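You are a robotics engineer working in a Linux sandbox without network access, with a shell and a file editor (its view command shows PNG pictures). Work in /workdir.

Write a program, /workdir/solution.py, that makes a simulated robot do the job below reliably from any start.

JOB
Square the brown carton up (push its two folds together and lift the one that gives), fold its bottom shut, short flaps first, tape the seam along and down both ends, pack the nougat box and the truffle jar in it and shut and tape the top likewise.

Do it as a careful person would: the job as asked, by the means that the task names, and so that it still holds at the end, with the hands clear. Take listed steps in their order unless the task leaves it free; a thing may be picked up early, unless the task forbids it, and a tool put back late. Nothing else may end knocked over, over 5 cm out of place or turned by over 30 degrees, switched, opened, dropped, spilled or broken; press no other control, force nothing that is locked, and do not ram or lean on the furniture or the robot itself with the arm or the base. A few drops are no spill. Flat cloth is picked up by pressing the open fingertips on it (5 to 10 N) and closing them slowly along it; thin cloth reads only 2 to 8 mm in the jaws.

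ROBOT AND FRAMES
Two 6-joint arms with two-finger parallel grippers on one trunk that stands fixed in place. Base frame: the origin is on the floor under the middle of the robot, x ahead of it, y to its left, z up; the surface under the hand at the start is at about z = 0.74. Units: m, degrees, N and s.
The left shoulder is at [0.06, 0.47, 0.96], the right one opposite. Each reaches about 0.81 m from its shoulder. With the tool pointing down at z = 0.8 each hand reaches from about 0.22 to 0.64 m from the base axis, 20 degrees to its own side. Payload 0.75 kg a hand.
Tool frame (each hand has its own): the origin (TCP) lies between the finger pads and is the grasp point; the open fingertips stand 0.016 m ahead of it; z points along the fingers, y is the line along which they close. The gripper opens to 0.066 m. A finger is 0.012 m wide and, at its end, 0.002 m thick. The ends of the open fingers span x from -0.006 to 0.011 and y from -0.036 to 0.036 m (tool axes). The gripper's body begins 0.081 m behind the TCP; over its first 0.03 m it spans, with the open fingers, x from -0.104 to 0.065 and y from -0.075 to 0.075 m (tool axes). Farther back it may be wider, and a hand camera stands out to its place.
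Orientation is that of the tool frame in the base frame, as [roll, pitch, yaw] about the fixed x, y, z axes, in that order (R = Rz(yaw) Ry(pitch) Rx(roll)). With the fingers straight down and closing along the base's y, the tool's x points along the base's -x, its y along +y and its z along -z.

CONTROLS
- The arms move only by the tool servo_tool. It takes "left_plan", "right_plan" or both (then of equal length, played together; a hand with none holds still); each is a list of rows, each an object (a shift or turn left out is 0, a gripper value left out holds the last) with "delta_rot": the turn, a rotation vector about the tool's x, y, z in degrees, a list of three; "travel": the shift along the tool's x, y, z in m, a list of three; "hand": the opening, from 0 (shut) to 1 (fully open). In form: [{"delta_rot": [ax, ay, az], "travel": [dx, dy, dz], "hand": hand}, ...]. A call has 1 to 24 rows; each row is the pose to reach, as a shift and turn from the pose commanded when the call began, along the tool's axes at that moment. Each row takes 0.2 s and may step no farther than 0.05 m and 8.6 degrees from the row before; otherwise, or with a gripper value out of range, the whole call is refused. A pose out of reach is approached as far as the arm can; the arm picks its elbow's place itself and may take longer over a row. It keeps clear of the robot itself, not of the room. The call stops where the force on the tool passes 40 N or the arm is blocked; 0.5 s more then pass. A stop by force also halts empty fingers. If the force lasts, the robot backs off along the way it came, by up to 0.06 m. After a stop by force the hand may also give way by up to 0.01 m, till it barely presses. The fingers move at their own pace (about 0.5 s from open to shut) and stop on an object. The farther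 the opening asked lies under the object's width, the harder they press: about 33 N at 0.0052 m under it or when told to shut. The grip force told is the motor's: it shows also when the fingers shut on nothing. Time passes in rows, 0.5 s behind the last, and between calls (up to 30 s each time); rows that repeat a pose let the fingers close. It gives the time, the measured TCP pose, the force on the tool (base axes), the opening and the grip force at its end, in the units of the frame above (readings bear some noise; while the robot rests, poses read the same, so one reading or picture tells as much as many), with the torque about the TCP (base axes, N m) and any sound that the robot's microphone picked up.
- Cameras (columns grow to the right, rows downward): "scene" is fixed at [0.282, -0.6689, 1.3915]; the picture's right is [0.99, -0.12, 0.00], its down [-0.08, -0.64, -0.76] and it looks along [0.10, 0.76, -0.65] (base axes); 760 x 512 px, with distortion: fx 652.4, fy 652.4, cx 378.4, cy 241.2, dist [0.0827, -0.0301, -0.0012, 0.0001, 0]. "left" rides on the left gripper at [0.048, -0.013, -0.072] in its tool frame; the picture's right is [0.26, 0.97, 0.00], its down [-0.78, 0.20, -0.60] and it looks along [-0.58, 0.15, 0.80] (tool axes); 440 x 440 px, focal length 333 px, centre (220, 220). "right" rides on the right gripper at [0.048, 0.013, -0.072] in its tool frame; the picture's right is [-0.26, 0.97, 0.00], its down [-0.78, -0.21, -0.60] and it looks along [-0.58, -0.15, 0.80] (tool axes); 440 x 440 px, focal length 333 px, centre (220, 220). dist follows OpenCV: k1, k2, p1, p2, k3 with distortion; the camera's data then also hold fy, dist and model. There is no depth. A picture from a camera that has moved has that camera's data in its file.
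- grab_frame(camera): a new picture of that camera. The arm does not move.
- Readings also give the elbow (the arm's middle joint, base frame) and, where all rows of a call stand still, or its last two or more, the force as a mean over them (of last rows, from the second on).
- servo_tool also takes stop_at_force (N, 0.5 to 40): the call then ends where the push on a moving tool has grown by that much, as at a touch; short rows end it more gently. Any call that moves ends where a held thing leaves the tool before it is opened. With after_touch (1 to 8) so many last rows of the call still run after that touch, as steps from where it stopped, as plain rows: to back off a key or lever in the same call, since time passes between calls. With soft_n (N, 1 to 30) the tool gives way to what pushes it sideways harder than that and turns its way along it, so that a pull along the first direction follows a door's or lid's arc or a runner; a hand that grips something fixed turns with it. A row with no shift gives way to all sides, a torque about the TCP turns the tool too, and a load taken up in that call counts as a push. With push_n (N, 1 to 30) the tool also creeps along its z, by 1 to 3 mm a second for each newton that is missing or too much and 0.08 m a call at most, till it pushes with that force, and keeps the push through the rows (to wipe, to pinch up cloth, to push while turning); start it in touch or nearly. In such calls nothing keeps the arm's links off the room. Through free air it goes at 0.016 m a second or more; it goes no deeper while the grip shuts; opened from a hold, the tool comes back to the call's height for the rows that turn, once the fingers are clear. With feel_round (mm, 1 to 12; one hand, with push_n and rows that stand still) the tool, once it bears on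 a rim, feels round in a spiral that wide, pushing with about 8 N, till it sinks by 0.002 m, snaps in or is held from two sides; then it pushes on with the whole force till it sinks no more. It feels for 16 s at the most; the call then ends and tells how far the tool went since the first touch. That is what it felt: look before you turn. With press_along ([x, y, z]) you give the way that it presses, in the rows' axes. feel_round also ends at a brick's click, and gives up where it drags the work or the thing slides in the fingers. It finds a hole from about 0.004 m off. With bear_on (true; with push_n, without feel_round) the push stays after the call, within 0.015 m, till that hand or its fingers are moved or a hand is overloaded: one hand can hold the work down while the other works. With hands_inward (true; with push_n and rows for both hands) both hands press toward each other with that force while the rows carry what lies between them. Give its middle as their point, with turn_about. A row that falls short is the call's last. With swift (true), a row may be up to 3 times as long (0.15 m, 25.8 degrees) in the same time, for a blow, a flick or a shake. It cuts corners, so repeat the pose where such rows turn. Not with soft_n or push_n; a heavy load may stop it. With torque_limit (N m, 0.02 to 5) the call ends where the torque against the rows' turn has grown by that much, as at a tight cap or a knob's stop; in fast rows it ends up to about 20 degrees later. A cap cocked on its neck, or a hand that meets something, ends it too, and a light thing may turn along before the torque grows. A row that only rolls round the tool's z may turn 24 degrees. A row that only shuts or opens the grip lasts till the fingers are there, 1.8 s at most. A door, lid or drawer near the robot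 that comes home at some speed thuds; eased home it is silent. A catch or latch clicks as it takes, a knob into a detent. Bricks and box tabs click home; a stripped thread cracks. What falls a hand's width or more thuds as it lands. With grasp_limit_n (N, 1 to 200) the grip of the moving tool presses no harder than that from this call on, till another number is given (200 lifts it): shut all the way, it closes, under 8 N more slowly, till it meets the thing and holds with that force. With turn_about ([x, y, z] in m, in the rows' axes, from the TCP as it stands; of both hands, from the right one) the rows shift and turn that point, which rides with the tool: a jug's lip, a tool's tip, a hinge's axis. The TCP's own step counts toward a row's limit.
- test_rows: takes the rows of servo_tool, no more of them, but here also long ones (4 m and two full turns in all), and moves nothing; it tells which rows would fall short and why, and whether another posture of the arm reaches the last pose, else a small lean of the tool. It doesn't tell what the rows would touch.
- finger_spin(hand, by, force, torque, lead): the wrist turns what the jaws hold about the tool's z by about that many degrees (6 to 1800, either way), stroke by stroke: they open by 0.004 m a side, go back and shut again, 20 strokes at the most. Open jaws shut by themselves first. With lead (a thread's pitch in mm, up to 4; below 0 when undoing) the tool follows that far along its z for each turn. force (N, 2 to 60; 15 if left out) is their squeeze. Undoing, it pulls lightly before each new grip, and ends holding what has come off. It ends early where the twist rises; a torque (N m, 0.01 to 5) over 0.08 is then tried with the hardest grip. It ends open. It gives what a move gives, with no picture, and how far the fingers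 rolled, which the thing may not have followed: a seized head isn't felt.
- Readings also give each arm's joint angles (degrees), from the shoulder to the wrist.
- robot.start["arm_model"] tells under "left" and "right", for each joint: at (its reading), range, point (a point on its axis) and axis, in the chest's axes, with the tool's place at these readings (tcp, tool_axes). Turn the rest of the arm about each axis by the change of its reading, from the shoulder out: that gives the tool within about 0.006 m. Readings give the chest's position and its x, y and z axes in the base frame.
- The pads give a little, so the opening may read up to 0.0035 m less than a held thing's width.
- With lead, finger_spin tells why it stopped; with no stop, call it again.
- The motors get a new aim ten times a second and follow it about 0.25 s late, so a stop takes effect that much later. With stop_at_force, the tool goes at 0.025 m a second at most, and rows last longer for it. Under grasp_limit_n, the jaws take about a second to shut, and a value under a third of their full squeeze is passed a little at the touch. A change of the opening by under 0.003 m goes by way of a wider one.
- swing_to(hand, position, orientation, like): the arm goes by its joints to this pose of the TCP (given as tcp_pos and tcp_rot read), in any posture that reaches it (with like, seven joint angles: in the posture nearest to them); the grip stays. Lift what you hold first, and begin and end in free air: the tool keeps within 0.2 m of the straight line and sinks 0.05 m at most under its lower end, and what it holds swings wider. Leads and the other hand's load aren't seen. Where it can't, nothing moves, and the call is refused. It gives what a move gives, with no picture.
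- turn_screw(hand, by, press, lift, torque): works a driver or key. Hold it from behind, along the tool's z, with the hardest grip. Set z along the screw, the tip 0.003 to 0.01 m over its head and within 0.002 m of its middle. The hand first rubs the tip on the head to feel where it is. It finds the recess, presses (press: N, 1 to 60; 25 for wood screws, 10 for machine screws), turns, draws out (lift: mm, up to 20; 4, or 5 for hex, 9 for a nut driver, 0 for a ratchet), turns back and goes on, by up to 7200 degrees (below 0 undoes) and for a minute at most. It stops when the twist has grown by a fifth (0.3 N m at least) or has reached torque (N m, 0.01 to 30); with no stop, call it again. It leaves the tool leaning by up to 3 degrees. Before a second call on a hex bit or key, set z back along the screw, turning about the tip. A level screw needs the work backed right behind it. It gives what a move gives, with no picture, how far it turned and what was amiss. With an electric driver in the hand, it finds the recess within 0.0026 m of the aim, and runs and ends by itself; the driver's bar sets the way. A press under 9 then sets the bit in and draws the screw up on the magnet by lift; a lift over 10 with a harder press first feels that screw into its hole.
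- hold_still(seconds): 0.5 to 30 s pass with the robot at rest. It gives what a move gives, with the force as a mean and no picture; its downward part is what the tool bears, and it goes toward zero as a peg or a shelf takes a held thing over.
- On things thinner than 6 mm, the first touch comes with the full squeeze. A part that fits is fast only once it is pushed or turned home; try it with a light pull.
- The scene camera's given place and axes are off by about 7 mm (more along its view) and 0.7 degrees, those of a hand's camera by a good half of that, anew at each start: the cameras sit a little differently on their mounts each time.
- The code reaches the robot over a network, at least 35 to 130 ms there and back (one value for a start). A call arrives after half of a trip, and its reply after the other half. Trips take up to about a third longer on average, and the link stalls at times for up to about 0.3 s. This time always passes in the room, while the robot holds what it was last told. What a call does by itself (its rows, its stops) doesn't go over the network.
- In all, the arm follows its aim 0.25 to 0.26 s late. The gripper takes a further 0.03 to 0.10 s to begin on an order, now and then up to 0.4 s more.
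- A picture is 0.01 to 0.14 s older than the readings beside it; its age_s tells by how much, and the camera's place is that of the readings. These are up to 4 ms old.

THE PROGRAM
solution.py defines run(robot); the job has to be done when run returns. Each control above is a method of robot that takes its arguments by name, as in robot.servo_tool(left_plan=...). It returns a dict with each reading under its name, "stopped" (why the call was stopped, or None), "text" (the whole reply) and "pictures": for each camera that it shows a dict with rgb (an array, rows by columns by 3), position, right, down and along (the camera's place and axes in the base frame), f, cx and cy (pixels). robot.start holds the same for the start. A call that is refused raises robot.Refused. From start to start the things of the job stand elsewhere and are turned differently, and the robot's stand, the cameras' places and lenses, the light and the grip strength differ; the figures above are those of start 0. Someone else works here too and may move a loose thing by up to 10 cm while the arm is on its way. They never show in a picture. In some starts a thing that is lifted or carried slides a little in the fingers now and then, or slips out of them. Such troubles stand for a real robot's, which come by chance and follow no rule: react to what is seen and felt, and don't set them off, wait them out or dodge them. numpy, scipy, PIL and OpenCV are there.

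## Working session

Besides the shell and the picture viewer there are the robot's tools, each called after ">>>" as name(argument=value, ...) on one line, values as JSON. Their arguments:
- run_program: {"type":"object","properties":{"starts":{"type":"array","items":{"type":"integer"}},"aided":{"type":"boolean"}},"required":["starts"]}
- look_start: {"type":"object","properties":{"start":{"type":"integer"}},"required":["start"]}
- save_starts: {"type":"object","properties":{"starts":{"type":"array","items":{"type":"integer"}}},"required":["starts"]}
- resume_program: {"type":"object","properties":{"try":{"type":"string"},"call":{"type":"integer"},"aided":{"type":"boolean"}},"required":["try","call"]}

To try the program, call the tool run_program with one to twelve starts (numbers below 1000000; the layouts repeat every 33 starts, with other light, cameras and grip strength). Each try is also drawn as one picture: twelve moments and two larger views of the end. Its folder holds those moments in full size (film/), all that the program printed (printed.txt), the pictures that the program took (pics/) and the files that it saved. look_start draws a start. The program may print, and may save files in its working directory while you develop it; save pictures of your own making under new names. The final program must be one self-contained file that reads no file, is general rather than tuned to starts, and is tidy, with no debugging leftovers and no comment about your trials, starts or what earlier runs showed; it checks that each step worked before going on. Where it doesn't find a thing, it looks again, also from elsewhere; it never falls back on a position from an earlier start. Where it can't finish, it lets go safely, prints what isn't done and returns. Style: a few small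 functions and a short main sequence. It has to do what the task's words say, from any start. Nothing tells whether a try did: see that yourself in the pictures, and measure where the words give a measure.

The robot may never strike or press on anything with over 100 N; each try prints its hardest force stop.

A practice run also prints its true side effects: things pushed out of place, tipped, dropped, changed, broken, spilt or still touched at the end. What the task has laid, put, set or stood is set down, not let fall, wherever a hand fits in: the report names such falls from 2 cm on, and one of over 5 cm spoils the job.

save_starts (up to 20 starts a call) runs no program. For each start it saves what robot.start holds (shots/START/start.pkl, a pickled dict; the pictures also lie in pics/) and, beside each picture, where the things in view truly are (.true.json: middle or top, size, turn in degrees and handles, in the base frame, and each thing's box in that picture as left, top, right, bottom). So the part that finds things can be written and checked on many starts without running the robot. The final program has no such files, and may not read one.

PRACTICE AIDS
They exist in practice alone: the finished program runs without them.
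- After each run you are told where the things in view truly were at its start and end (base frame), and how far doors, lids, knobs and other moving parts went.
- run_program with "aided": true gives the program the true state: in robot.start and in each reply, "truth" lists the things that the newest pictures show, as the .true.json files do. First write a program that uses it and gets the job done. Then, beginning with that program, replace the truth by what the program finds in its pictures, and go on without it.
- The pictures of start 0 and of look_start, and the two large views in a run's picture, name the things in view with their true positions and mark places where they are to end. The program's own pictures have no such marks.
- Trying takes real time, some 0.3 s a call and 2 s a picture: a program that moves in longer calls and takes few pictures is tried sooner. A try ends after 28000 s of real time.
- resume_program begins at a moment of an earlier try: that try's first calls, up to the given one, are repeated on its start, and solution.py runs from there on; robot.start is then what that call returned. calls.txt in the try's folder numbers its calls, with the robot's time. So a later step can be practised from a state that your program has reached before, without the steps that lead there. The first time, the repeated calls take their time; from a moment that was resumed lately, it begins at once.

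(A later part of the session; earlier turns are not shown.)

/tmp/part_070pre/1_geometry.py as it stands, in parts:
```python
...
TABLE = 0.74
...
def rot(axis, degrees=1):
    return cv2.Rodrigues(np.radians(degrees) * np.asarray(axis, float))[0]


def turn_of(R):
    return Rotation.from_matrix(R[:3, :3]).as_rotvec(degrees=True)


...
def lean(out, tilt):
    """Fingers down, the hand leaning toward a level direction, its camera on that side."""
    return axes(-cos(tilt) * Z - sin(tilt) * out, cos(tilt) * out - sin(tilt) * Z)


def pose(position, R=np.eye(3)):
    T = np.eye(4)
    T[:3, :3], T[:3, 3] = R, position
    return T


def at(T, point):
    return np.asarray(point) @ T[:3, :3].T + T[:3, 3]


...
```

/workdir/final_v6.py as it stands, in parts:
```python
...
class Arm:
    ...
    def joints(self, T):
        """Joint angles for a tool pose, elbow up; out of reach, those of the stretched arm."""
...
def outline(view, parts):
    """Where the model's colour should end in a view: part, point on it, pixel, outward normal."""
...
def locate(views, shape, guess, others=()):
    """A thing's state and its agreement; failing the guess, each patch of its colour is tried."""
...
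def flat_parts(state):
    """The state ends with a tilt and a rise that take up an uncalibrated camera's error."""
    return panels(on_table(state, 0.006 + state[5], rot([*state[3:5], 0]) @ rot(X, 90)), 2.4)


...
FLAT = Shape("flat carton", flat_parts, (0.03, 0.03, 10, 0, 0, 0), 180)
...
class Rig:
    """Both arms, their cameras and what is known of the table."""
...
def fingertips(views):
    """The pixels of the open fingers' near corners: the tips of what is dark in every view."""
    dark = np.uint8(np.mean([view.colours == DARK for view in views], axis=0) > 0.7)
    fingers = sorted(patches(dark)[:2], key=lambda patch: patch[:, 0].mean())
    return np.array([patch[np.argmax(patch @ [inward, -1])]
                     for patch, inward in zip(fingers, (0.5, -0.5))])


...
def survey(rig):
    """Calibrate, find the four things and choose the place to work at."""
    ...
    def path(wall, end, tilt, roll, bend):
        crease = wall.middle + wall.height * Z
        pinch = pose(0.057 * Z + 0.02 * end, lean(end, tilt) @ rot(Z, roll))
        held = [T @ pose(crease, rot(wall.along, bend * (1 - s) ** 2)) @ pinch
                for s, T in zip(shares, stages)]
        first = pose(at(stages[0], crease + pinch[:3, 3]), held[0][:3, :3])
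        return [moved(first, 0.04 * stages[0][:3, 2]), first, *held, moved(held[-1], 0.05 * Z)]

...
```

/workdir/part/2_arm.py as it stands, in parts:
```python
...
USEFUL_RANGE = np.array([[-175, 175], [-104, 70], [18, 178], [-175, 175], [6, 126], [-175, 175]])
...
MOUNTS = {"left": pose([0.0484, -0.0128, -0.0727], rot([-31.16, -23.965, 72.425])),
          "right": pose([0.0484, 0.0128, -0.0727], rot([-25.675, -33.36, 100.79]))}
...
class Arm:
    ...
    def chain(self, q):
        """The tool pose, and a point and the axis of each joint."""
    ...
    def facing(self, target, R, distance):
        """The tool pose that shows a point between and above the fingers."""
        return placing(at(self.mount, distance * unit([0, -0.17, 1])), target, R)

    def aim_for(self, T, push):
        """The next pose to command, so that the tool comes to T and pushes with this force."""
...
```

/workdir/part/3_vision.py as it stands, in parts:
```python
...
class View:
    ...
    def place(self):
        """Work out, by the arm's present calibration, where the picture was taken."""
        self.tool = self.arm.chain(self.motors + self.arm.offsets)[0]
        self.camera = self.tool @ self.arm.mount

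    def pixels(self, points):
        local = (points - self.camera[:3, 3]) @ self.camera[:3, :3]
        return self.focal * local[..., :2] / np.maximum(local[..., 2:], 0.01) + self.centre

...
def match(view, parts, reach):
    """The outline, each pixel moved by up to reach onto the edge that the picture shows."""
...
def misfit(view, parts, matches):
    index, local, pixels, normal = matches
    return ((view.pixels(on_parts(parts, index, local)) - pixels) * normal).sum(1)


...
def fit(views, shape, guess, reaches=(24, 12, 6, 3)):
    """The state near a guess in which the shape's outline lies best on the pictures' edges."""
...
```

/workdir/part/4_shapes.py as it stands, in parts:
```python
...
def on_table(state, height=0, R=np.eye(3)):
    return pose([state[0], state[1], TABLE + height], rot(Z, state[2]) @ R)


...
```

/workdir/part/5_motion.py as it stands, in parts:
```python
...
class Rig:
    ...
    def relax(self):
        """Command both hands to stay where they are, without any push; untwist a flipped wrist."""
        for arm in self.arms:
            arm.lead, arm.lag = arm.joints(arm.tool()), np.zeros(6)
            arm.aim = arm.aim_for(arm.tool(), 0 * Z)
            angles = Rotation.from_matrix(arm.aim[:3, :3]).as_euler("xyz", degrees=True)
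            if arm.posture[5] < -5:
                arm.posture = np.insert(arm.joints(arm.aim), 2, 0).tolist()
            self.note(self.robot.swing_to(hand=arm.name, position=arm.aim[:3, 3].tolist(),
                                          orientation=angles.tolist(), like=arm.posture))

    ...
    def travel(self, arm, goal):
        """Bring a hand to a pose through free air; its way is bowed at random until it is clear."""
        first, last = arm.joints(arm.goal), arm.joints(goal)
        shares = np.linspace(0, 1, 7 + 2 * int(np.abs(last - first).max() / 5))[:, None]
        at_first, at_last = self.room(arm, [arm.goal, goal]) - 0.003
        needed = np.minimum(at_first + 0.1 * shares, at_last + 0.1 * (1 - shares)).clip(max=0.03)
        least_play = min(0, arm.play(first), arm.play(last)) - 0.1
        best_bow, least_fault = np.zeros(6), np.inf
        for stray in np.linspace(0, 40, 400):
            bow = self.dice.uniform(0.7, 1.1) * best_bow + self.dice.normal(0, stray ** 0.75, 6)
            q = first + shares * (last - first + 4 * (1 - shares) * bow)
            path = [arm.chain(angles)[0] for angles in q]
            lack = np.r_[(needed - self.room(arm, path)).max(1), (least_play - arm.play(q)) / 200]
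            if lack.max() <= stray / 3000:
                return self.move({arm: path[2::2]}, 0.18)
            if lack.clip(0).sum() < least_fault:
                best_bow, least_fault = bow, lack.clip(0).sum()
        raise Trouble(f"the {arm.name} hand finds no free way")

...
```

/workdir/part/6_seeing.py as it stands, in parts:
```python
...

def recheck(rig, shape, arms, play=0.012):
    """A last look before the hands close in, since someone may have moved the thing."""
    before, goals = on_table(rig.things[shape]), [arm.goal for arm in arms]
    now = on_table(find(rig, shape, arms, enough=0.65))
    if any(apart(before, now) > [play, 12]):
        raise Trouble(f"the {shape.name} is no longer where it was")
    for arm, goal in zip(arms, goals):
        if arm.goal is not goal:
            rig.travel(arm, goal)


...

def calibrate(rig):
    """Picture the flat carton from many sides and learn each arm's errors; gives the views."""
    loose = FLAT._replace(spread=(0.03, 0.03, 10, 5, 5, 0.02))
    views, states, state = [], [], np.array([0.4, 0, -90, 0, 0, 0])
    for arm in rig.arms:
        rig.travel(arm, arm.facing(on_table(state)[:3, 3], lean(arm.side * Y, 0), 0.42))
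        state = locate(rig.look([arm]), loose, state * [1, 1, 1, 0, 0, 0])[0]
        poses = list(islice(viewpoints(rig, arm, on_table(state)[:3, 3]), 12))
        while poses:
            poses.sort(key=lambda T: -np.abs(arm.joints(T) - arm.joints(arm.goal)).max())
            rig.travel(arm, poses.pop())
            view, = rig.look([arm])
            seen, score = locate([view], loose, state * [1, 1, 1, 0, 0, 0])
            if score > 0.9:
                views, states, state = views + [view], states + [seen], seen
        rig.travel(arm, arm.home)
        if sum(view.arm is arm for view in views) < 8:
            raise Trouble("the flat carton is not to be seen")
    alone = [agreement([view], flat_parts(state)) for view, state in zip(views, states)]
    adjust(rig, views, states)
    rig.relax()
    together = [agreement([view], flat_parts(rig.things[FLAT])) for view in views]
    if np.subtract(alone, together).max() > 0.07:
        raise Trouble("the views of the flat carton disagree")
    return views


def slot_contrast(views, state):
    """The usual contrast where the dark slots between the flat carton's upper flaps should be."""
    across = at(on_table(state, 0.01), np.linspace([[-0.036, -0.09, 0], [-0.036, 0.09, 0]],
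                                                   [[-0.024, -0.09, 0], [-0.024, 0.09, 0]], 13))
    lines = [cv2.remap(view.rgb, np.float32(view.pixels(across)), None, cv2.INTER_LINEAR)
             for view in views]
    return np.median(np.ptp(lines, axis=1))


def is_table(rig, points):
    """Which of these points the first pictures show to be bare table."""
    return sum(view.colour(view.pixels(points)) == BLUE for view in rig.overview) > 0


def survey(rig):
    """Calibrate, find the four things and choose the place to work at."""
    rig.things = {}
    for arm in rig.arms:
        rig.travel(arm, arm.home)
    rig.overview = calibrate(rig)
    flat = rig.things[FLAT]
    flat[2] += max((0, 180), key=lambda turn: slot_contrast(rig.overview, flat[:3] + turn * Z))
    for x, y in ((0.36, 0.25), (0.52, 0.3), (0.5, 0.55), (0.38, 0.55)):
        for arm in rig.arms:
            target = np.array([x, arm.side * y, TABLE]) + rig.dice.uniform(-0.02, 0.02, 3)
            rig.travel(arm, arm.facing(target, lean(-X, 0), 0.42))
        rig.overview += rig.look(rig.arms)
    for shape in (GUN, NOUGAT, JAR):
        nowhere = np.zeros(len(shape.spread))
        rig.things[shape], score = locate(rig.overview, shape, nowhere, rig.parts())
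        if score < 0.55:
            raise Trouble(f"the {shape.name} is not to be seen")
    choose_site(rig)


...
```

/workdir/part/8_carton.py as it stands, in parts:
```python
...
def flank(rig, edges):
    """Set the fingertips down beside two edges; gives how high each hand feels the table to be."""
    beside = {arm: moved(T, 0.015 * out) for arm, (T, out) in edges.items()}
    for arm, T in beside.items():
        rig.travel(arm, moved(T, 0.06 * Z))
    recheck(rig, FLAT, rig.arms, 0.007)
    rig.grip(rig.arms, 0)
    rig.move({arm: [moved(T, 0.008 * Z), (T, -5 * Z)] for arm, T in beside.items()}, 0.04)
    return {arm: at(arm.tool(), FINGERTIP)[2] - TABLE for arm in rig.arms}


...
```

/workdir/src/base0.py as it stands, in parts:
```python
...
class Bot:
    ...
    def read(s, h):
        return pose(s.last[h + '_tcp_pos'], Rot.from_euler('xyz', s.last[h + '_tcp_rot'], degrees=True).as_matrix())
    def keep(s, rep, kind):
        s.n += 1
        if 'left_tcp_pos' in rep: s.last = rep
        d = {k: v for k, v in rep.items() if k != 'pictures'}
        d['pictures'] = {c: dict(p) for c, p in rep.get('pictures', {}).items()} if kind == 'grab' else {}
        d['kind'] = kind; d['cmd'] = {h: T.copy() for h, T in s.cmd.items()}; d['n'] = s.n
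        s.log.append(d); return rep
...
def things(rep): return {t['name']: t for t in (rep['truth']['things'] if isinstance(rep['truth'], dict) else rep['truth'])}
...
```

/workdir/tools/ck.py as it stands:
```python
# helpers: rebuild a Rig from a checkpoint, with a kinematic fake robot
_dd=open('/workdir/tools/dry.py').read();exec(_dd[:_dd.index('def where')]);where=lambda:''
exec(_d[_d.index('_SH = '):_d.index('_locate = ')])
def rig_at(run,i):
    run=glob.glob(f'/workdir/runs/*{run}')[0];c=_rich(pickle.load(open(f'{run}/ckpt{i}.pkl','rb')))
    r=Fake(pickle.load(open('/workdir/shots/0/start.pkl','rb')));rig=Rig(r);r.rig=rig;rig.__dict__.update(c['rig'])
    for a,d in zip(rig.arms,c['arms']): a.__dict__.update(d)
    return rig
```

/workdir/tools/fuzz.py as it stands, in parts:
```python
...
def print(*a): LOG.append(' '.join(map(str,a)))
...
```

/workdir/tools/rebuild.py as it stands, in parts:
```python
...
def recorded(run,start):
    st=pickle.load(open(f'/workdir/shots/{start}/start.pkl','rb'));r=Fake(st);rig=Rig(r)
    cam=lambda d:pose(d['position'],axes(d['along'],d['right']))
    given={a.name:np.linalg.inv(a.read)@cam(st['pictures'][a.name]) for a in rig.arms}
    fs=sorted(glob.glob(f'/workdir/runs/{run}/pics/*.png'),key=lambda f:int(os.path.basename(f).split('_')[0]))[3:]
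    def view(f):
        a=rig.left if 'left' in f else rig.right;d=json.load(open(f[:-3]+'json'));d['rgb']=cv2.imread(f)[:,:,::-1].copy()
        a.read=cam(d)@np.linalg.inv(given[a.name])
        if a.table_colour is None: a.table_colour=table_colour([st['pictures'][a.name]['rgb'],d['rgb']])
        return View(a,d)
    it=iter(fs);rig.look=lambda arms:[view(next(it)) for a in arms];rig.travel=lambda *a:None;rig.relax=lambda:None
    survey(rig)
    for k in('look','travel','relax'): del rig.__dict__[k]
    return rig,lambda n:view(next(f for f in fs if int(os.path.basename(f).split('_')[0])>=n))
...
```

```bash
cd /workdir && sed -n '64,97p' runs/089_start255/calls.txt | awk '{printf "%s:%s:%s ",$1,$2,substr($4,1,5)}'; cat part/2_arm.py; cat > solution.py <<'E'
def run(robot):
    s = robot.start
    print(s["text"][:1500])
E
```

```text
64:121.3:servo 65:122.6:hold_ 66:122.7:grab_ 67:126.1:servo 68:127.2:hold_ 69:127.4:grab_ 70:131.2:servo 71:132.3:hold_ 72:132.4:grab_ 73:136.5:servo 74:137.3:swing 75:138.5:swing 76:139.4:swing 77:140.5:swing 78:141.3:servo 79:143.8:servo 80:144.6:servo 81:145.4:servo 82:147.1:servo 83:149.0:servo 84:149.8:swing 85:151.0:swing 86:151.9:swing 87:153.0:swing 88:153.8:servo 89:156.3:servo 90:157.1:servo 91:158.0:servo 92:159.7:servo 93:161.7:servo 94:162.6:swing 95:163.7:swing 96:164.6:swing 97:165.7:swing 

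# ---------------------------------------------------------------- arms

UPPER_ARM, FOREARM, WRIST_TO_TCP = np.array([0.06, 0, 0.3]), 0.3, 0.1997
USEFUL_RANGE = np.array([[-175, 175], [-104, 70], [18, 178], [-175, 175], [6, 126], [-175, 175]])
GIVE = np.degrees(1 / np.array([70, 250, 220, 55, 100, 15]))  # degrees per N m from outside
SAG = np.array([0, 0.131, 0.102, 0.6, 0.36, 2.5])  # degrees per N m of the arm's own weight
DRY_FRICTION = np.array([0.1, 0.278, 0.047, 0.2, 0.2, 0.19])  # degrees of lag
LOAD_FRICTION = np.array([0, 0.06, 0.092, 0, 0, 0])  # degrees of lag per N m
FINGERTIP, OPEN = 0.016 * Z, 0.066
MOUNTS = {"left": pose([0.0484, -0.0128, -0.0727], rot([-31.16, -23.965, 72.425])),
          "right": pose([0.0484, 0.0128, -0.0727], rot([-25.675, -33.36, 100.79]))}
# Balls (x, y, z, radius) that fill the hand behind the fingers, in the tool frame.
HAND = np.array([[0, -0.055, -0.095, 0.025], [0, 0.055, -0.095, 0.025], [0.05, 0, -0.09, 0.022],
                 [-0.075, 0, -0.11, 0.033], [0, 0, -0.13, 0.045], [0, 0, -0.2, 0.045]])


class Arm:
    """One arm's kinematics, calibration and softness."""

    def __init__(self, name, side):
        self.name, self.side = name, side
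        self.shoulder = np.array([0.06, 0.47 * side, 0.96])
        self.home = pose([0.3, 0.46 * side, 1.04], lean(-X, 0))
        self.offsets = np.zeros(6)  # true minus motor joint angles
        self.mount = MOUNTS[name]  # the camera in the tool frame
        self.contact = FINGERTIP  # where pushes act, in the tool frame
        self.hold(None)
        self.opening = self.gap = OPEN  # asked and measured
        self.read = self.aim = self.goal = None  # poses: by the motors, commanded, wanted
        self.push = self.lead = self.lag = self.posture = self.table_colour = None

    def hold(self, thing, weight=0, balls=((0, 0, 0, 0),)):
        """Note what the hand holds: its weight and balls that fill it, the heavy one first."""
        self.held, self.weight, self.load = thing, weight, np.array(balls)

    def chain(self, q):
        """The tool pose, and a point and the axis of each joint."""
        frames = [rot(Z, q[0])]
        for axis, angle in zip((Y, Y, Z, Y, Z), q[1:]):
            frames.append(frames[-1] @ rot(axis, angle))
        elbow = self.shoulder + frames[1] @ UPPER_ARM
        wrist = elbow + FOREARM * frames[2][:, 2]
        points = np.array([self.shoulder, self.shoulder, elbow, wrist, wrist, wrist])
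        hinges = np.array([R[:, i] for R, i in zip(frames, (2, 1, 1, 2, 1, 2))])
        return pose(wrist + WRIST_TO_TCP * frames[5][:, 2], frames[5]), points, hinges

    def joints(self, T):
        """Joint angles for a tool pose, elbow up; out of reach, those of the stretched arm."""
        wrist = at(T, -WRIST_TO_TCP * Z) - self.shoulder
        a, b, d = np.linalg.norm(UPPER_ARM), FOREARM, np.linalg.norm(wrist)
        corners = np.array([a * a + d * d - b * b, b * b + d * d - a * a]) / [2 * a * d, 2 * b * d]
        upper, fore = np.degrees(np.arccos(np.clip(corners, -1, 1)))
        tilt = heading([wrist[2], np.hypot(*wrist[:2])])
        shoulder = tilt - upper - heading(UPPER_ARM[::-2])
        M = (rot(Z, heading(wrist)) @ rot(Y, tilt + fore)).T @ T[:3, :3]
        return np.array([heading(wrist), shoulder, tilt + fore - shoulder, heading(M[:, 2]),
                         heading([M[2, 2], np.hypot(*M[:2, 2])]), heading(M[2] * [-1, 1, 0])])

    def ease(self, poses):
        """The least play that any joint has left along a path; below 0 it cannot be followed."""
        q = np.array([self.joints(T) for T in between(poses)])
        return -100 if np.any(np.abs(np.diff(q, axis=0)) > 45) else self.play(q)

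    def play(self, q):
        motors = q - self.offsets
        return min((motors - USEFUL_RANGE[:, 0]).min(), (USEFUL_RANGE[:, 1] - motors).min())

    def tool(self):
        """Where the tool truly is."""
        return self.chain(self.joints(self.read) + self.offsets)[0]

    def balls(self, T):
        """Balls that fill the two fingertips, the rest of the hand, its load and the forearm."""
        elbow, wrist = self.chain(self.joints(T))[1][2:4]
        fingers = [[0.002, side * (self.opening / 2 + out), z, radius]
                   for out, z, radius in ((0.002, 0.01, 0.007), (0.012, -0.035, 0.018))
                   for side in (-1, 1)]
        balls = np.vstack([fingers, HAND, self.load])
        balls[:, :3] = at(T, balls[:, :3])
        return np.vstack([balls, np.linspace(np.r_[elbow, 0.04], np.r_[wrist, 0.04], 6)])

    def facing(self, target, R, distance):
        """The tool pose that shows a point between and above the fingers."""
        return placing(at(self.mount, distance * unit([0, -0.17, 1])), target, R)

    def aim_for(self, T, push):
        """The next pose to command, so that the tool comes to T and pushes with this force."""
        q = self.joints(T)
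        _, points, hinges = self.chain(q)

        def torque(point, force, count=6):
            return np.cross(hinges, point - points) @ force * (np.arange(6) < count)

        elbow, wrist = points[2:4]
        own = (torque(0.3 * self.shoulder + 0.7 * elbow, -7.8 * Z, 2)
               + torque(0.4 * elbow + 0.6 * wrist, -7.4 * Z, 3)
               + torque(at(T, -0.125 * Z), -8.8 * Z) + torque(at(T, [-0.07, 0, -0.12]), -1.2 * Z))
        outer = (torque(at(T, self.load[0, :3]), -self.weight * Z)
                 + torque(at(T, self.contact), -push))
        lead = q - GIVE * outer
        self.lead, self.lag = lead, np.clip(self.lag + (lead - self.lead) / 0.1, -1, 1)
        self.goal, self.push = T, push
        friction = self.lag * (DRY_FRICTION + LOAD_FRICTION * np.abs(own + outer))
        return self.chain(lead - SAG * own + friction - self.offsets)[0]
```

>>> resume_program(try="089_start255", call=73)

```text
start 255: the program ran to its end; ended at 137 s after 0 calls; force stops 0; side effects: none; picture: runs/090_start255/film.png
truly, at the start (base frame, m): brown carton middle [0.361, 0.145, 0.742], turned -13.0 degrees; nougat box middle [0.394, 0.418, 0.757], turned -79.0 degrees; brown carton inside top [0.352, 0.102, 0.813], turned -13.0 degrees; truffle jar middle [0.371, -0.068, 0.776], turned -92.0 degrees; brown carton front bottom flap middle [0.343, 0.061, 0.742], turned to 0.0 degrees (shut 90.0, open 0.0); brown carton left bottom flap middle [0.314, 0.071, 0.748], turned to 0.0 degrees (shut 90.0, open 0.0); brown carton back bottom flap middle [0.479, 0.031, 0.751], turned to 0.0 degrees (shut 90.0, open 0.0); brown carton left wall middle [0.332, 0.152, 0.748], turned to 2.0 degrees (shut 90.0, open 0.0); brown carton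 back wall middle [0.498, 0.115, 0.751], turned to 178.0 degrees (shut 90.0, open 0.0); brown carton front top flap middle [0.38, 0.23, 0.742], turned to 0.0 degrees (shut 90.0, open 0.0); brown carton left top flap middle [0.35, 0.232, 0.748], turned to 0.0 degrees (shut 90.0, open 0.0); brown carton back top flap middle [0.517, 0.199, 0.751], turned to 0.0 degrees (shut 90.0, open 0.0); red tape gun middle [0.514, -0.241, 0.769], turned 20.0 degrees; leaflet middle [0.764, 0.164, 0.873], turned -90.0 degrees; white wine bottle middle [0.837, 0.57, 0.89], turned -99.0 degrees
truly, at the end (base frame, m): brown carton middle [0.361, 0.145, 0.742], turned -13.0 degrees; nougat box middle [0.394, 0.418, 0.757], turned -79.0 degrees; brown carton inside top [0.352, 0.102, 0.813], turned -13.0 degrees; truffle jar middle [0.371, -0.068, 0.776], turned -92.0 degrees; brown carton left wall middle [0.332, 0.152, 0.748], turned to 2.0 degrees (shut 90.0, open 0.0); brown carton left bottom flap middle [0.314, 0.071, 0.748], turned to 0.0 degrees (shut 90.0, open 0.0); brown carton front bottom flap middle [0.343, 0.061, 0.742], turned to 0.0 degrees (shut 90.0, open 0.0); brown carton left top flap middle [0.35, 0.232, 0.748], turned to 0.0 degrees (shut 90.0, open 0.0); brown carton front top flap middle [0.38, 0.23, 0.742], turned to 0.0 degrees (shut 90.0, open 0.0); brown carton back wall middle [0.498, 0.115, 0.751], turned to 178.0 degrees (shut 90.0, open 0.0); brown carton back bottom flap middle [0.479, 0.031, 0.751], turned to 0.0 degrees (shut 90.0, open 0.0); brown carton back top flap middle [0.517, 0.199, 0.751], turned to 0.0 degrees (shut 90.0, open 0.0)
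truly, parts that move: brown carton front bottom flap turns from 90 (shut) to 0 (open) degrees: 0 at the start, 0 to 0 on the way, 0 at the end; brown carton left bottom flap turns from 90 (shut) to 0 (open) degrees: 0 at the start, 0 to 0 on the way, 0 at the end; brown carton back bottom flap turns from 90 (shut) to 0 (open) degrees: 0 at the start, 0 to 0 on the way, 0 at the end; brown carton left wall turns from 90 (shut) to 0 (open) degrees: 2 at the start, 2 to 2 on the way, 2 at the end; brown carton back wall turns from 90 (shut) to 0 (open) degrees: 178 at the start, 178 to 178 on the way, 178 at the end; brown carton front top flap turns from 90 (shut) to 0 (open) degrees: 0 at the start, 0 to 0 on the way, 0 at the end; brown carton left top flap turns from 90 (shut) to 0 (open) degrees: 0 at the start, 0 to 0 on the way, 0 at the end; brown carton back top flap turns from 90 (shut) to 0 (open) degrees: 0 at the start, 0 to 0 on the way, 0 at the end
t: 136.5
left_tcp_pos: [0.297, 0.4594, 1.0391]
left_tcp_rot: [-179.8, 0.0, 179.8]
left_contact_force: [0.8, -0.5, 1.0]
left_wrist_torque: [-0.01, -0.03, 0.03]
left_finger_gap: 0.0661
left_gripper_force: 0.1
left_joint angles: [2.5, -22.9, 0.0, 116.8, 0.2, 86.1, 2.2]
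left_elbow: [-0.0019, 0.4732, 1.26]
right_tcp_pos: [0.2433, 0.1404, 0.9601]
right_tcp_rot: [130.5, -18.1, 82.3]
right_contact_force: [0.2, -8.2, -2.3]
right_wrist_torque: [-0.19, 0.17, -0.14]
right_finger_gap: 0.0661
right_gripper_force: 0.0
right_joint angles: [87.4, 71.4, 0.0, 2.3, -50.9, 92.5, -175.5]
right_elbow: [0.074, -0.1668, 0.9991]
right joints allow a turn about the tool's z of: [350.0, 0.0]
chest position: [-0.0001, -0.0001, 0.9599]
chest axes: [[1.0, 0.0, 0.0], [0.0, 1.0, 0.0], [0.0, 0.0, 1.0]]
stops so far: 1
stopped in row 13 (right hand): the arm was blocked; the commanded pose is now the measured one
```

```bash
cd /workdir && cp final_v6.py solution.py && cat > /tmp/t255.py <<'E'
import sys;sys.argv=sys.argv[:1]
exec(open('/workdir/tools/rebuild.py').read().replace("rig.travel=lambda *a:None;","").replace("    survey(rig)\n","    try: survey(rig)\n    except StopIteration: return rig,view\n"))
log=[];_s=Rig.send
def send(self,rows):
    log.append({a.name:np.array([a.joints(T) for T in r]) for a,r in rows.items()});_s(self,rows)
Rig.send=send
rig,view=recorded('089_start255',255)
np.set_printoptions(suppress=True,linewidth=200);print(log[-1]['right'].round().astype(int).T)
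E
cat > /tmp/t210.py <<'E'
import sys;sys.argv=sys.argv[:1]
exec(open('/workdir/tools/rebuild.py').read())
pal=np.array([[200,120,60],[150,150,150],[180,210,220],[60,110,160],[80,90,170],[0,140,255],[80,230,240],[0,0,230],[0,200,0],[0,0,0],[255,0,255]],np.uint8)
rig,view=recorded('089_start210',210);print([(a.offsets.round(1),np.exp(a.table_colour).round()-4) for a in rig.arms],rig.things[FLAT][:3].round(3))
ns=sorted(int(os.path.basename(f).split('_')[0]) for f in glob.glob('/workdir/runs/089_start210/pics/*.png'))[-4:];vs=[view(n) for n in ns];out=[]
for g in ([0,1],[2,3],[0],[1],[2],[3]):
    s,sc=locate([vs[i] for i in g],FLAT,rig.things[FLAT]);print([ns[i] for i in g],s[:3].round(4),round(sc,3))
for v in vs:
    im=np.uint8(v.rgb[:,:,::-1]).copy()
    for p in outline(v,flat_parts(rig.things[FLAT]))[2]: cv2.circle(im,tuple(int(x) for x in p),2,(0,0,255),-1)
    out.append(np.vstack([im,pal[v.colours]]))
cv2.imwrite('/workdir/view/a.jpg',cv2.resize(np.hstack(out),None,fx=.7,fy=.7,interpolation=cv2.INTER_AREA))
for a in rig.arms: print(fingertips([v for v in rig.overview if v.arm is a]).tolist())
E
(OMP_NUM_THREADS=1 python3 /tmp/t255.py > /tmp/g1.txt 2>&1 &  OMP_NUM_THREADS=1 python3 /tmp/t210.py > /tmp/g2.txt 2>&1; wait); cat /tmp/g1.txt /tmp/g2.txt
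```

```text
[[  83   83   83   83   83   83   83   82   82   82   82   82   82]
 [  22   22   21   21   20   20   20   19   19   19   18   18   17]
 [ 101  102  103  104  105  106  108  109  110  111  112  113  114]
 [ -89  -91  -93  -95  -97  -99 -101 -103 -105 -107 -109 -112 -114]
 [  34   35   35   35   36   36   37   37   37   38   38   38   39]
 [-132 -128 -124 -120 -116 -112 -109 -105 -101  -97  -93  -89  -85]]
[(array([-0.2,  0.3,  0.4,  0.2, -0.9,  2.5]), array([192., 209., 242.])), (array([ 0.3, -0.1,  0.1, -1.5,  0.7,  0.9]), array([131., 149., 172.]))] [  0.439  -0.079 264.659]
[318, 319] [  0.44   -0.076 264.146] 0.981
[323, 324] [  0.429  -0.079 265.22 ] 0.947
[318] [  0.439  -0.076 263.715] 0.978
[319] [  0.44   -0.076 264.279] 0.982
[323] [  0.425  -0.074 263.567] 0.993
[324] [  0.447  -0.08  264.989] 0.995
[[107, 129], [326, 183]]
[[99, 181], [339, 122]]
```

View /workdir/view/a.jpg

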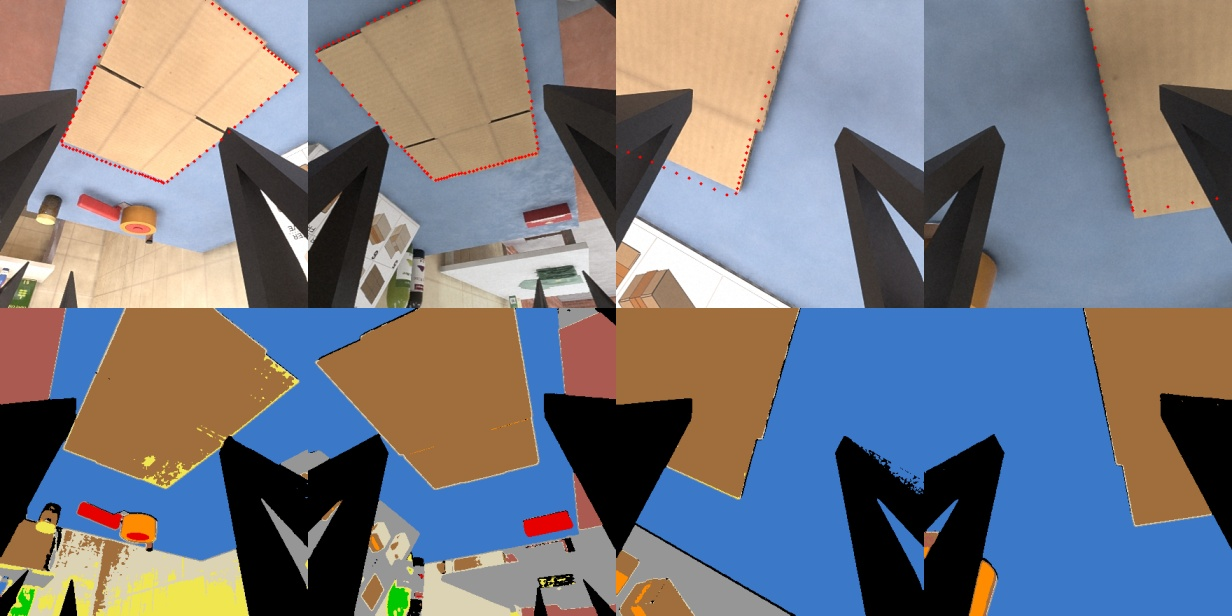

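```bash
cd /workdir && cat >> /tmp/t255.py <<'E'
print('planned',[l['right'][-1].round().astype(int).tolist() for l in log if 'right' in l][-4:])
ns=sorted(int(os.path.basename(f).split('_')[0]) for f in glob.glob('/workdir/runs/089_start255/pics/*right.png'))[-4:]
print('real',[view(n).motors.round().astype(int).tolist() for n in ns])
for l in log[-4:]: print(l['right'].min(0).round(),l['right'].max(0).round())
E
cat > /tmp/t210b.py <<'E'
import sys;runs=sys.argv[1:];sys.argv=sys.argv[:1]
exec(open('/workdir/tools/rebuild.py').read())
def survey(rig): rig.overview=calibrate(rig)
for run in runs:
  rig,view=recorded(run,int(run.split('start')[1]));parts=flat_parts(rig.things[FLAT])
  for a in rig.arms:
    vs=[v for v in rig.overview if v.arm is a];D=np.linalg.inv(MOUNTS[a.name])@a.mount;r=[misfit(v,parts,match(v,parts,6)) for v in vs]
    print(run,a.name,'f',round(vs[0].focal),vs[0].centre,'mount',(D[:3,3]*1000).round(1),turn_of(D).round(2),'tips',(vs[0].pixels(at(vs[0].tool,np.array([[0.008,-0.0342,0.016],[0.008,0.0342,0.016]])))-fingertips(vs)).round(1).ravel(),'res',np.round([np.median(np.abs(x)) for x in r],1))
E
(OMP_NUM_THREADS=1 python3 /tmp/t255.py 2>&1 | tail -n +7 > /tmp/g1.txt  &  OMP_NUM_THREADS=1 python3 /tmp/t210b.py 089_start210 089_start309 > /tmp/g2.txt 2>&1; wait); cat /tmp/g1.txt /tmp/g2.txt
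```

```text
planned [[56, 19, 81, -16, 39, -123], [73, 28, 86, -64, 35, -111], [84, 22, 100, -87, 34, -136], [82, 17, 114, -114, 39, -85]]
Traceback (most recent call last):
  File "/tmp/t255.py", line 11, in <module>
    print('real',[view(n).motors.round().astype(int).tolist() for n in ns])
                  ~~~~^^^
  File "<string>", line 10, in view
TypeError: argument of type 'int' is not iterable
089_start210 left f 333 [219.5 219.5] mount [ 0.6  0.  -3.6] [-0.04  0.38  0.02] tips [ 0.  -0.1  0.  -1.4] res [1.1 1.8 0.8 0.9 1.  0.6 1.1 0.6 0.9 0.6 0.5 0.4]
089_start210 right f 333 [219.5 219.5] mount [ 0.  -1.3  7.7] [-0.08  0.46  0.08] tips [-7.   0.4  0.8 -1.2] res [0.6 1.3 0.3 1.  0.4 0.6 1.1 0.9 0.7 1.4 1.6 1.2]
089_start309 left f 333 [219.5 219.5] mount [-6.3 -3.1 -7.9] [0.09 0.19 0.02] tips [-0.8 -0.7  2.8 -0.7] res [0.2 0.3 0.2 0.2 0.4 0.6 0.3 0.5 0.2 0.2 0.4 0.3]
089_start309 right f 333 [219.5 219.5] mount [1.4 1.9 3.7] [ 0.62 -0.25 -0.04] tips [-0.7  0.4  0.2  0.7] res [0.2 0.2 0.2 0.6 0.6 0.4 0.4 0.5 0.6 0.5 0.3 0.3]
```

```bash
cd /workdir && sed -i 's/view(n).motors/view(f"\/workdir\/runs\/089_start255\/pics\/{n:03d}_right.png").motors/' /tmp/t255.py && cat > /tmp/t210c.py <<'E'
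import sys;sys.argv=sys.argv[:1]
exec(open('/workdir/tools/rebuild.py').read())
_adj=adjust;keep={}
def adjust(rig,views,states): keep.update(v=views,s=states,m=[match(v,flat_parts(s),3) for v,s in zip(views,states)],r=[np.median(np.abs(misfit(v,flat_parts(s),match(v,flat_parts(s),3)))) for v,s in zip(views,states)]);_adj(rig,views,states)
_so=solve
def solve(res,x,noise,rounds):
    if len(x)==27:
        for k in range(6): x=_so(res,x,noise,5);print(k,np.median(np.abs(res(x))).round(2),(x[:3]*[30,30,10]).round(1),(x[3:9]*[2,1,1,4,3,5]).round(1),(x[9:12]*4).round(1),(x[15:21]*[2,1,1,4,3,5]).round(1),(x[21:24]*4).round(1))
        return x
    return _so(res,x,noise,rounds)
def survey(rig): rig.overview=calibrate(rig)
rig,view=recorded('089_start210',210)
print(np.round(keep['r'],1),[len(m[0]) for m in keep['m']],np.array(keep['s'])[:,2].round())
E
(OMP_NUM_THREADS=1 python3 /tmp/t255.py 2>&1 | tail -n +7 > /tmp/g1.txt  &  OMP_NUM_THREADS=1 python3 /tmp/t210c.py > /tmp/g2.txt 2>&1; wait); cat /tmp/g1.txt /tmp/g2.txt
```

```text
planned [[56, 19, 81, -16, 39, -123], [73, 28, 86, -64, 35, -111], [84, 22, 100, -87, 34, -136], [82, 17, 114, -114, 39, -85]]
real [[81, 60, 21, -51, 88, -105], [59, 51, 22, -14, 87, -129], [74, 58, 21, -35, 83, -146], [87, 62, 21, -51, 87, -168]]
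[  56.   19.   41.  -49.   39. -123.] [  79.   47.   81.  -16.   77. -100.]
[  58.   21.   82.  -64.   35. -121.] [  73.   28.   86.  -20.   38. -111.]
[  74.   22.   87.  -87.   34. -136.] [  84.   26.  100.  -65.   35. -113.]
[  82.   17.  101. -114.   34. -132.] [ 83.  22. 114. -89.  39. -85.]
0 0.76 [ -5.  -12.6  -2. ] [-0.3  0.3  0.4  0.2 -0.9  2.5] [ 0.6  0.  -3.6] [ 0.3 -0.1  0.1 -1.5  0.7  0.9] [-0.1 -1.2  7.4]
1 0.75 [ -4.7 -12.4  -1.9] [-0.2  0.3  0.4  0.2 -0.9  2.5] [ 0.6 -0.  -3.6] [ 0.3 -0.1  0.1 -1.5  0.7  0.9] [ 0.2 -1.3  7.9]
2 0.75 [ -4.6 -12.4  -1.9] [-0.2  0.3  0.4  0.2 -0.9  2.5] [ 0.6 -0.  -3.6] [ 0.3 -0.2  0.1 -1.5  0.7  0.9] [ 0.2 -1.3  8. ]
3 0.75 [ -4.6 -12.4  -1.9] [-0.2  0.3  0.4  0.2 -0.9  2.5] [ 0.6 -0.  -3.6] [ 0.3 -0.2  0.1 -1.5  0.7  0.9] [ 0.2 -1.3  8. ]
4 0.75 [ -4.6 -12.4  -1.9] [-0.2  0.3  0.4  0.2 -0.9  2.5] [ 0.6 -0.  -3.6] [ 0.3 -0.2  0.1 -1.5  0.7  0.9] [ 0.2 -1.3  8. ]
5 0.75 [ -4.6 -12.4  -1.9] [-0.2  0.3  0.4  0.2 -0.9  2.5] [ 0.6 -0.  -3.6] [ 0.3 -0.2  0.1 -1.5  0.7  0.9] [ 0.2 -1.3  8. ]
[0.3 0.4 0.4 0.3 0.3 0.6 0.5 0.2 0.4 0.4 0.6 0.2 0.3 0.6 0.3 0.4 0.2 0.2 0.4 0.2 0.2 0.1 0.2 0.2] [41, 67, 78, 52, 70, 70, 61, 85, 59, 71, 77, 51, 69, 67, 67, 64, 68, 90, 64, 96, 76, 57, 77, 95] [87. 86. 87. 88. 88. 87. 88. 87. 86. 86. 86. 88. 86. 85. 85. 85. 86. 84. 85. 84. 84. 84. 85. 83.]
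```

```bash
cd /workdir && cat > /tmp/t255c.py <<'E'
import sys;sys.argv=sys.argv[:1]
exec(open('/workdir/tools/rebuild.py').read())
def survey(rig): pass
rig,view=recorded('089_start255',255);a=rig.right
ns=sorted(int(os.path.basename(f).split('_')[0]) for f in glob.glob('/workdir/runs/089_start255/pics/*right.png'))[1:]
print('real elbow',[round(view(n).motors[2]) for n in ns],'first look',[a.joints(a.facing(np.array([x,y,TABLE]),lean(-Y,0),.42))[2].round() for x,y in((.43,.13),(.43,.15),(.44,.17),(.4,0))])
E
cat > /tmp/t210d.py <<'E'
import sys;runs=sys.argv[1:];sys.argv=sys.argv[:1]
exec(open('/workdir/tools/rebuild.py').read())
np.set_printoptions(suppress=True,linewidth=200)
def adjust(rig, views, states):
    matches = [match(view, flat_parts(state), 3) for view, state in zip(views, states)]
    tips = {arm: fingertips([view for view in views if view.arm is arm]) for arm in rig.arms}
    corners = np.array([[0.008, -0.0342, 0.016], [0.008, 0.0342, 0.016]]);m0=[v.motors.copy() for v in views];f0=views[0].focal
    sag=[]
    for v in views:
        a=v.arm;a.offsets=np.zeros(6);a.lead=v.motors;a.lag=np.zeros(6);sag.append(v.motors-a.joints(a.aim_for(a.chain(v.motors)[0],0*Z)))
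    for mode in('none','focal','sag','notips','wide','tilt'):
        def residuals(x):
            rig.things[FLAT] = np.r_[states[0][:3] + x[:3] * FLAT.spread[:3], x[-3:]*[2,2,.01]*(mode=='tilt')]
            ex={}
            for arm, own in zip(rig.arms, x[3:-3].reshape(2, 13)):
                w=1+3*(mode=='wide');arm.offsets = own[:6] * [2, 1, 1, 4, 3, 5];ex[arm]=own[12]
                arm.mount = MOUNTS[arm.name] @ pose(0.004 * own[6:9], rot(own[9:12]*w*w, 0.3))
            parts, errors = flat_parts(rig.things[FLAT]), []
            for view, matched,m,s in zip(views, matches,m0,sag):
                view.focal=f0*(1+.03*ex[view.arm]*(mode=='focal'));view.motors=m+s*ex[view.arm]*(mode=='sag');view.place()
                errors += [misfit(view, parts, matched)]+[(view.pixels(at(view.tool, corners)) - tips[view.arm]).ravel() / 2]*(mode!='notips')
            return np.concatenate(errors)
        x=solve(residuals, np.zeros(32), 1.5, 6);r=residuals(x)
        print(mode,np.median(np.abs(r)).round(2),rig.things[FLAT].round(3),x[[15,28]].round(2),*[(a.offsets.round(1),turn_of(np.linalg.inv(MOUNTS[a.name])@a.mount).round(1)) for a in rig.arms if mode=='wide'])
def survey(rig):
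    try: calibrate(rig)
    except Trouble: pass
for run in runs: print(run);recorded(run,int(run.split('start')[1]))
E
( (OMP_NUM_THREADS=1 python3 /tmp/t255c.py;  OMP_NUM_THREADS=1 python3 /tmp/t210d.py 089_start309) > /tmp/g1.txt 2>&1 &  OMP_NUM_THREADS=1 python3 /tmp/t210d.py 089_start210 > /tmp/g2.txt 2>&1; wait); cat /tmp/g1.txt /tmp/g2.txt; sed -n '/^def rot/,/^$/p' part/1_geometry.py
```

```text
real elbow [11, 20, 21, 21, 21, 22, 21, 21] first look [np.float64(11.0), np.float64(11.0), np.float64(11.0), np.float64(68.0)]
089_start309
none 0.33 [  0.441  -0.083 -93.847   0.      0.      0.   ] [0. 0.]
focal 0.34 [  0.441  -0.084 -93.856   0.      0.      0.   ] [ 0.03 -0.16]
sag 0.34 [  0.444  -0.082 -93.725   0.      0.      0.   ] [-0.13 -0.5 ]
notips 0.32 [  0.442  -0.084 -93.976   0.      0.      0.   ] [0. 0.]
wide 0.33 [  0.441  -0.083 -93.852   0.      0.      0.   ] [0. 0.] (array([-0.5,  0.1,  0.1,  0. , -1.4,  1. ]), array([ 0.1,  0.3, -0.1])) (array([-0.2,  0.2,  0. , -1.7,  0.8, -1.9]), array([ 0.6, -0.3,  0.1]))
tilt 0.25 [  0.439  -0.083 -93.742  -0.721  -0.006  -0.003] [0. 0.]
089_start210
none 0.76 [ 0.439 -0.079 84.653  0.     0.     0.   ] [0. 0.]
focal 0.81 [ 0.441 -0.077 84.705  0.     0.     0.   ] [-0.1   0.93]
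sag 0.72 [ 0.437 -0.075 84.821  0.     0.     0.   ] [ 0.81 -0.35]
notips 0.82 [ 0.439 -0.078 84.714  0.     0.     0.   ] [0. 0.]
wide 0.77 [ 0.439 -0.079 84.466  0.     0.     0.   ] [0. 0.] (array([-0.3,  0.3,  0.4,  0.2, -0.9,  3. ]), array([-0. ,  0.6, -0.2])) (array([ 0.3, -0.1,  0.1, -1.4,  0.7,  1.3]), array([-0.1,  0.7, -0. ]))
tilt 0.62 [ 0.44  -0.082 86.165  0.361  2.291  0.003] [0. 0.]
def rot(axis, degrees=1):
    return cv2.Rodrigues(np.radians(degrees) * np.asarray(axis, float))[0]
```

```bash
cd /workdir && python3 - <<'E'
p='part/6_seeing.py';s=open(p).read()
def rep(a,b):
    global s
    assert s.count(a)==1,a;s=s.replace(a,b)
a=s.index('def slot_contrast');b=s.index('def is_table');slot=s[a:b];s=s[:a]+s[b:]
rep('def calibrate(rig):',slot+'def calibrate(rig):')
rep('''    views, states, state = [], [], np.array([0.4, 0, -90, 0, 0, 0])
    for arm in rig.arms:
        rig.travel(arm, arm.facing(on_table(state)[:3, 3], lean(arm.side * Y, 0), 0.42))
''','''    ahead = np.array([0.4, 0, TABLE])
    views, states, state = [], [], np.r_[ahead[:2], -90, 0, 0, 0]
    for arm in rig.arms:
        rig.travel(arm, arm.facing(ahead, lean(arm.side * Y, 0), 0.42))
''')
rep('''    adjust(rig, views, states)
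    rig.relax()
''','''    adjust(rig, views, states)
    flat = rig.things[FLAT]
    flat[2] += max((0, 180), key=lambda turn: slot_contrast(views, flat[:3] + turn * Z))
    adjust(rig, views, [fit([view], loose, flat) for view in views])
    rig.relax()
''')
rep('''    flat = rig.things[FLAT]
    flat[2] += max((0, 180), key=lambda turn: slot_contrast(rig.overview, flat[:3] + turn * Z))
''','')
rep('def recheck(rig, shape, arms, play=0.012):','def recheck(rig, shape, arms):')
rep('> [play, 12]','> [0.012, 12]')
open(p,'w').write(s)
p='part/8_carton.py';s=open(p).read();rep('recheck(rig, FLAT, rig.arms, 0.007)','recheck(rig, FLAT, rig.arms)');open(p,'w').write(s)
p='part/5_motion.py';s=open(p).read()
rep('untwist a flipped wrist.','right a flipped joint.')
rep('''            arm.aim = arm.aim_for(arm.tool(), 0 * Z)
            angles = Rotation.from_matrix(arm.aim[:3, :3]).as_euler("xyz", degrees=True)
            if arm.posture[5] < -5:
                arm.posture = np.insert(arm.joints(arm.aim), 2, 0).tolist()
''','''            if arm.posture[3] < 12 or arm.posture[5] < -5:
                arm.lead = arm.within_range(arm.lead, 3)
                arm.posture = np.insert(arm.lead, 2, 0).tolist()
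            arm.aim = arm.aim_for(arm.chain(arm.lead)[0], 0 * Z)
            angles = Rotation.from_matrix(arm.aim[:3, :3]).as_euler("xyz", degrees=True)
''')
rep('first, last = arm.joints(arm.goal), arm.joints(goal)','first, last = arm.joints(arm.goal), arm.within_range(arm.joints(goal), -2)')
open(p,'w').write(s)
p='part/2_arm.py';s=open(p).read()
rep('''    def tool(self):''','''    def within_range(self, q, play):
        return q.clip(*(USEFUL_RANGE + [play, -play]).T + self.offsets)

    def tool(self):''')
open(p,'w').write(s)
E
tools/mk.sh final; awk 'length>100' solution.py
cat > /tmp/clip.py <<'E'
import sys;sys.argv=sys.argv[:1]
exec(open('/workdir/tools/rebuild.py').read())
E
grep -n "rig.travel(" part/*.py | grep -v "home)" | cut -c1-150 | wc -l; head -c 1500 tools/fuzz.py
(OMP_NUM_THREADS=1 python3 /tmp/t210.py > /tmp/g1.txt 2>&1 &  OMP_NUM_THREADS=1 python3 /tmp/t210b.py 089_start210 089_start309 > /tmp/g2.txt 2>&1; wait); cat /tmp/g1.txt /tmp/g2.txt
```

```text
1577 solution.py
05:21:24
16
# kinematic fuzz of the recovery logic: fuzz.py seed0 n
import sys
A=sys.argv[1:];sys.argv=sys.argv[:1]
_dd=open('/workdir/tools/dry.py').read();exec(_dd[:_dd.index('def where')]);exec(_dd[_dd.index('EDGE='):_dd.index('for i in map')])
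import builtins
def stack():
    f=sys._getframe(1);st=[]
    while f and f.f_code.co_name not in('attempt','<module>'): st.append(f.f_code.co_name);f=f.f_back
    return st[::-1]
def where(): return '>'.join(x for x in stack() if x not in('move','sweep','send','snd','where','works','stack'))
TRUE=np.array([[-175,175],[-104,70],[12,178],[-175,175],[1,126],[-175,175]])
class F2(Fake):
    text='';slip=None
    def rep(s):
        d=Fake.rep(s)
        if s.rig:
            d['text']=s.text;s.text=''
            for a in s.rig.arms:
                d[a.name+'_joint angles']=[0]*7
                if s.slip is a: d[a.name+'_finger_gap']=0;s.slip=None
        return d
_send=Rig.send
def snd(s,rows):
    for arm,aims in rows.items():
        q=np.array([arm.joints(T) for T in aims]);m=np.minimum(q-TRUE[:,0],TRUE[:,1]-q)
        if m.min()<-0.5 and len(aims)>1: s.robot.text='out of reach';LOG.append(f'REACH {where()} {arm.name} q{m.min(0).argmin()} {m.min():.0f}')
        if arm.held and 'lift' in stack() and budget['slip']>0 and rng.random()<.25:
            budget['slip']-=1;sh,st,grip=arm.held;s.robot.slip=arm;W[sh]=st+np.r_[rng.normal(0,.012,2),rng.normal(0,15),np.zeros(len(st)-3)]
    if os.environ.get('STOP') and 'back_off' not in stack() and 'w[(array([-0.4,  0. ,  0.3, -0.1, -1.4,  0.8]), array([192., 209., 242.])), (array([-0. ,  0.1,  0.1, -1.7,  0.8, -1.4]), array([131., 149., 172.]))] [  0.44   -0.082 266.153]
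[318, 319] [  0.44   -0.082 266.159] 0.99
[323, 324] [  0.439  -0.084 266.642] 0.981
[318] [  0.439  -0.082 265.896] 0.992
[319] [  0.44   -0.082 266.393] 0.987
[323] [  0.436  -0.081 264.997] 0.994
[324] [  0.437  -0.084 266.826] 0.995
[[107, 129], [326, 183]]
[[99, 181], [339, 122]]
089_start210 left f 333 [219.5 219.5] mount [ 1.5  0.3 -3.8] [ 0.31 -0.22 -0.28] tips [1.7 0.8 1.  0.1] res [0.5 0.4 0.6 0.5 0.5 0.4 0.5 0.5 0.5 0.4 0.5 0.5]
089_start210 right f 333 [219.5 219.5] mount [ 0.6 -1.3  5.9] [-0.19 -0.3  -0.08] tips [-1.6  0.4  1.3  0.2] res [0.3 0.5 0.4 0.2 0.6 0.4 0.5 0.5 0.3 0.3 0.2 0.3]
089_start309 left f 333 [219.5 219.5] mount [-6.3 -3.1 -7.9] [0.09 0.19 0.02] tips [-0.7 -0.7  2.9 -0.6] res [0.2 0.3 0.1 0.2 0.4 0.6 0.3 0.5 0.2 0.2 0.4 0.3]
089_start309 right f 333 [219.5 219.5] mount [1.5 1.9 3.7] [ 0.62 -0.25 -0.04] tips [-0.7  0.4  0.2  0.6] res [0.2 0.2 0.3 0.6 0.6 0.4 0.4 0.5 0.6 0.5 0.4 0.3]
```

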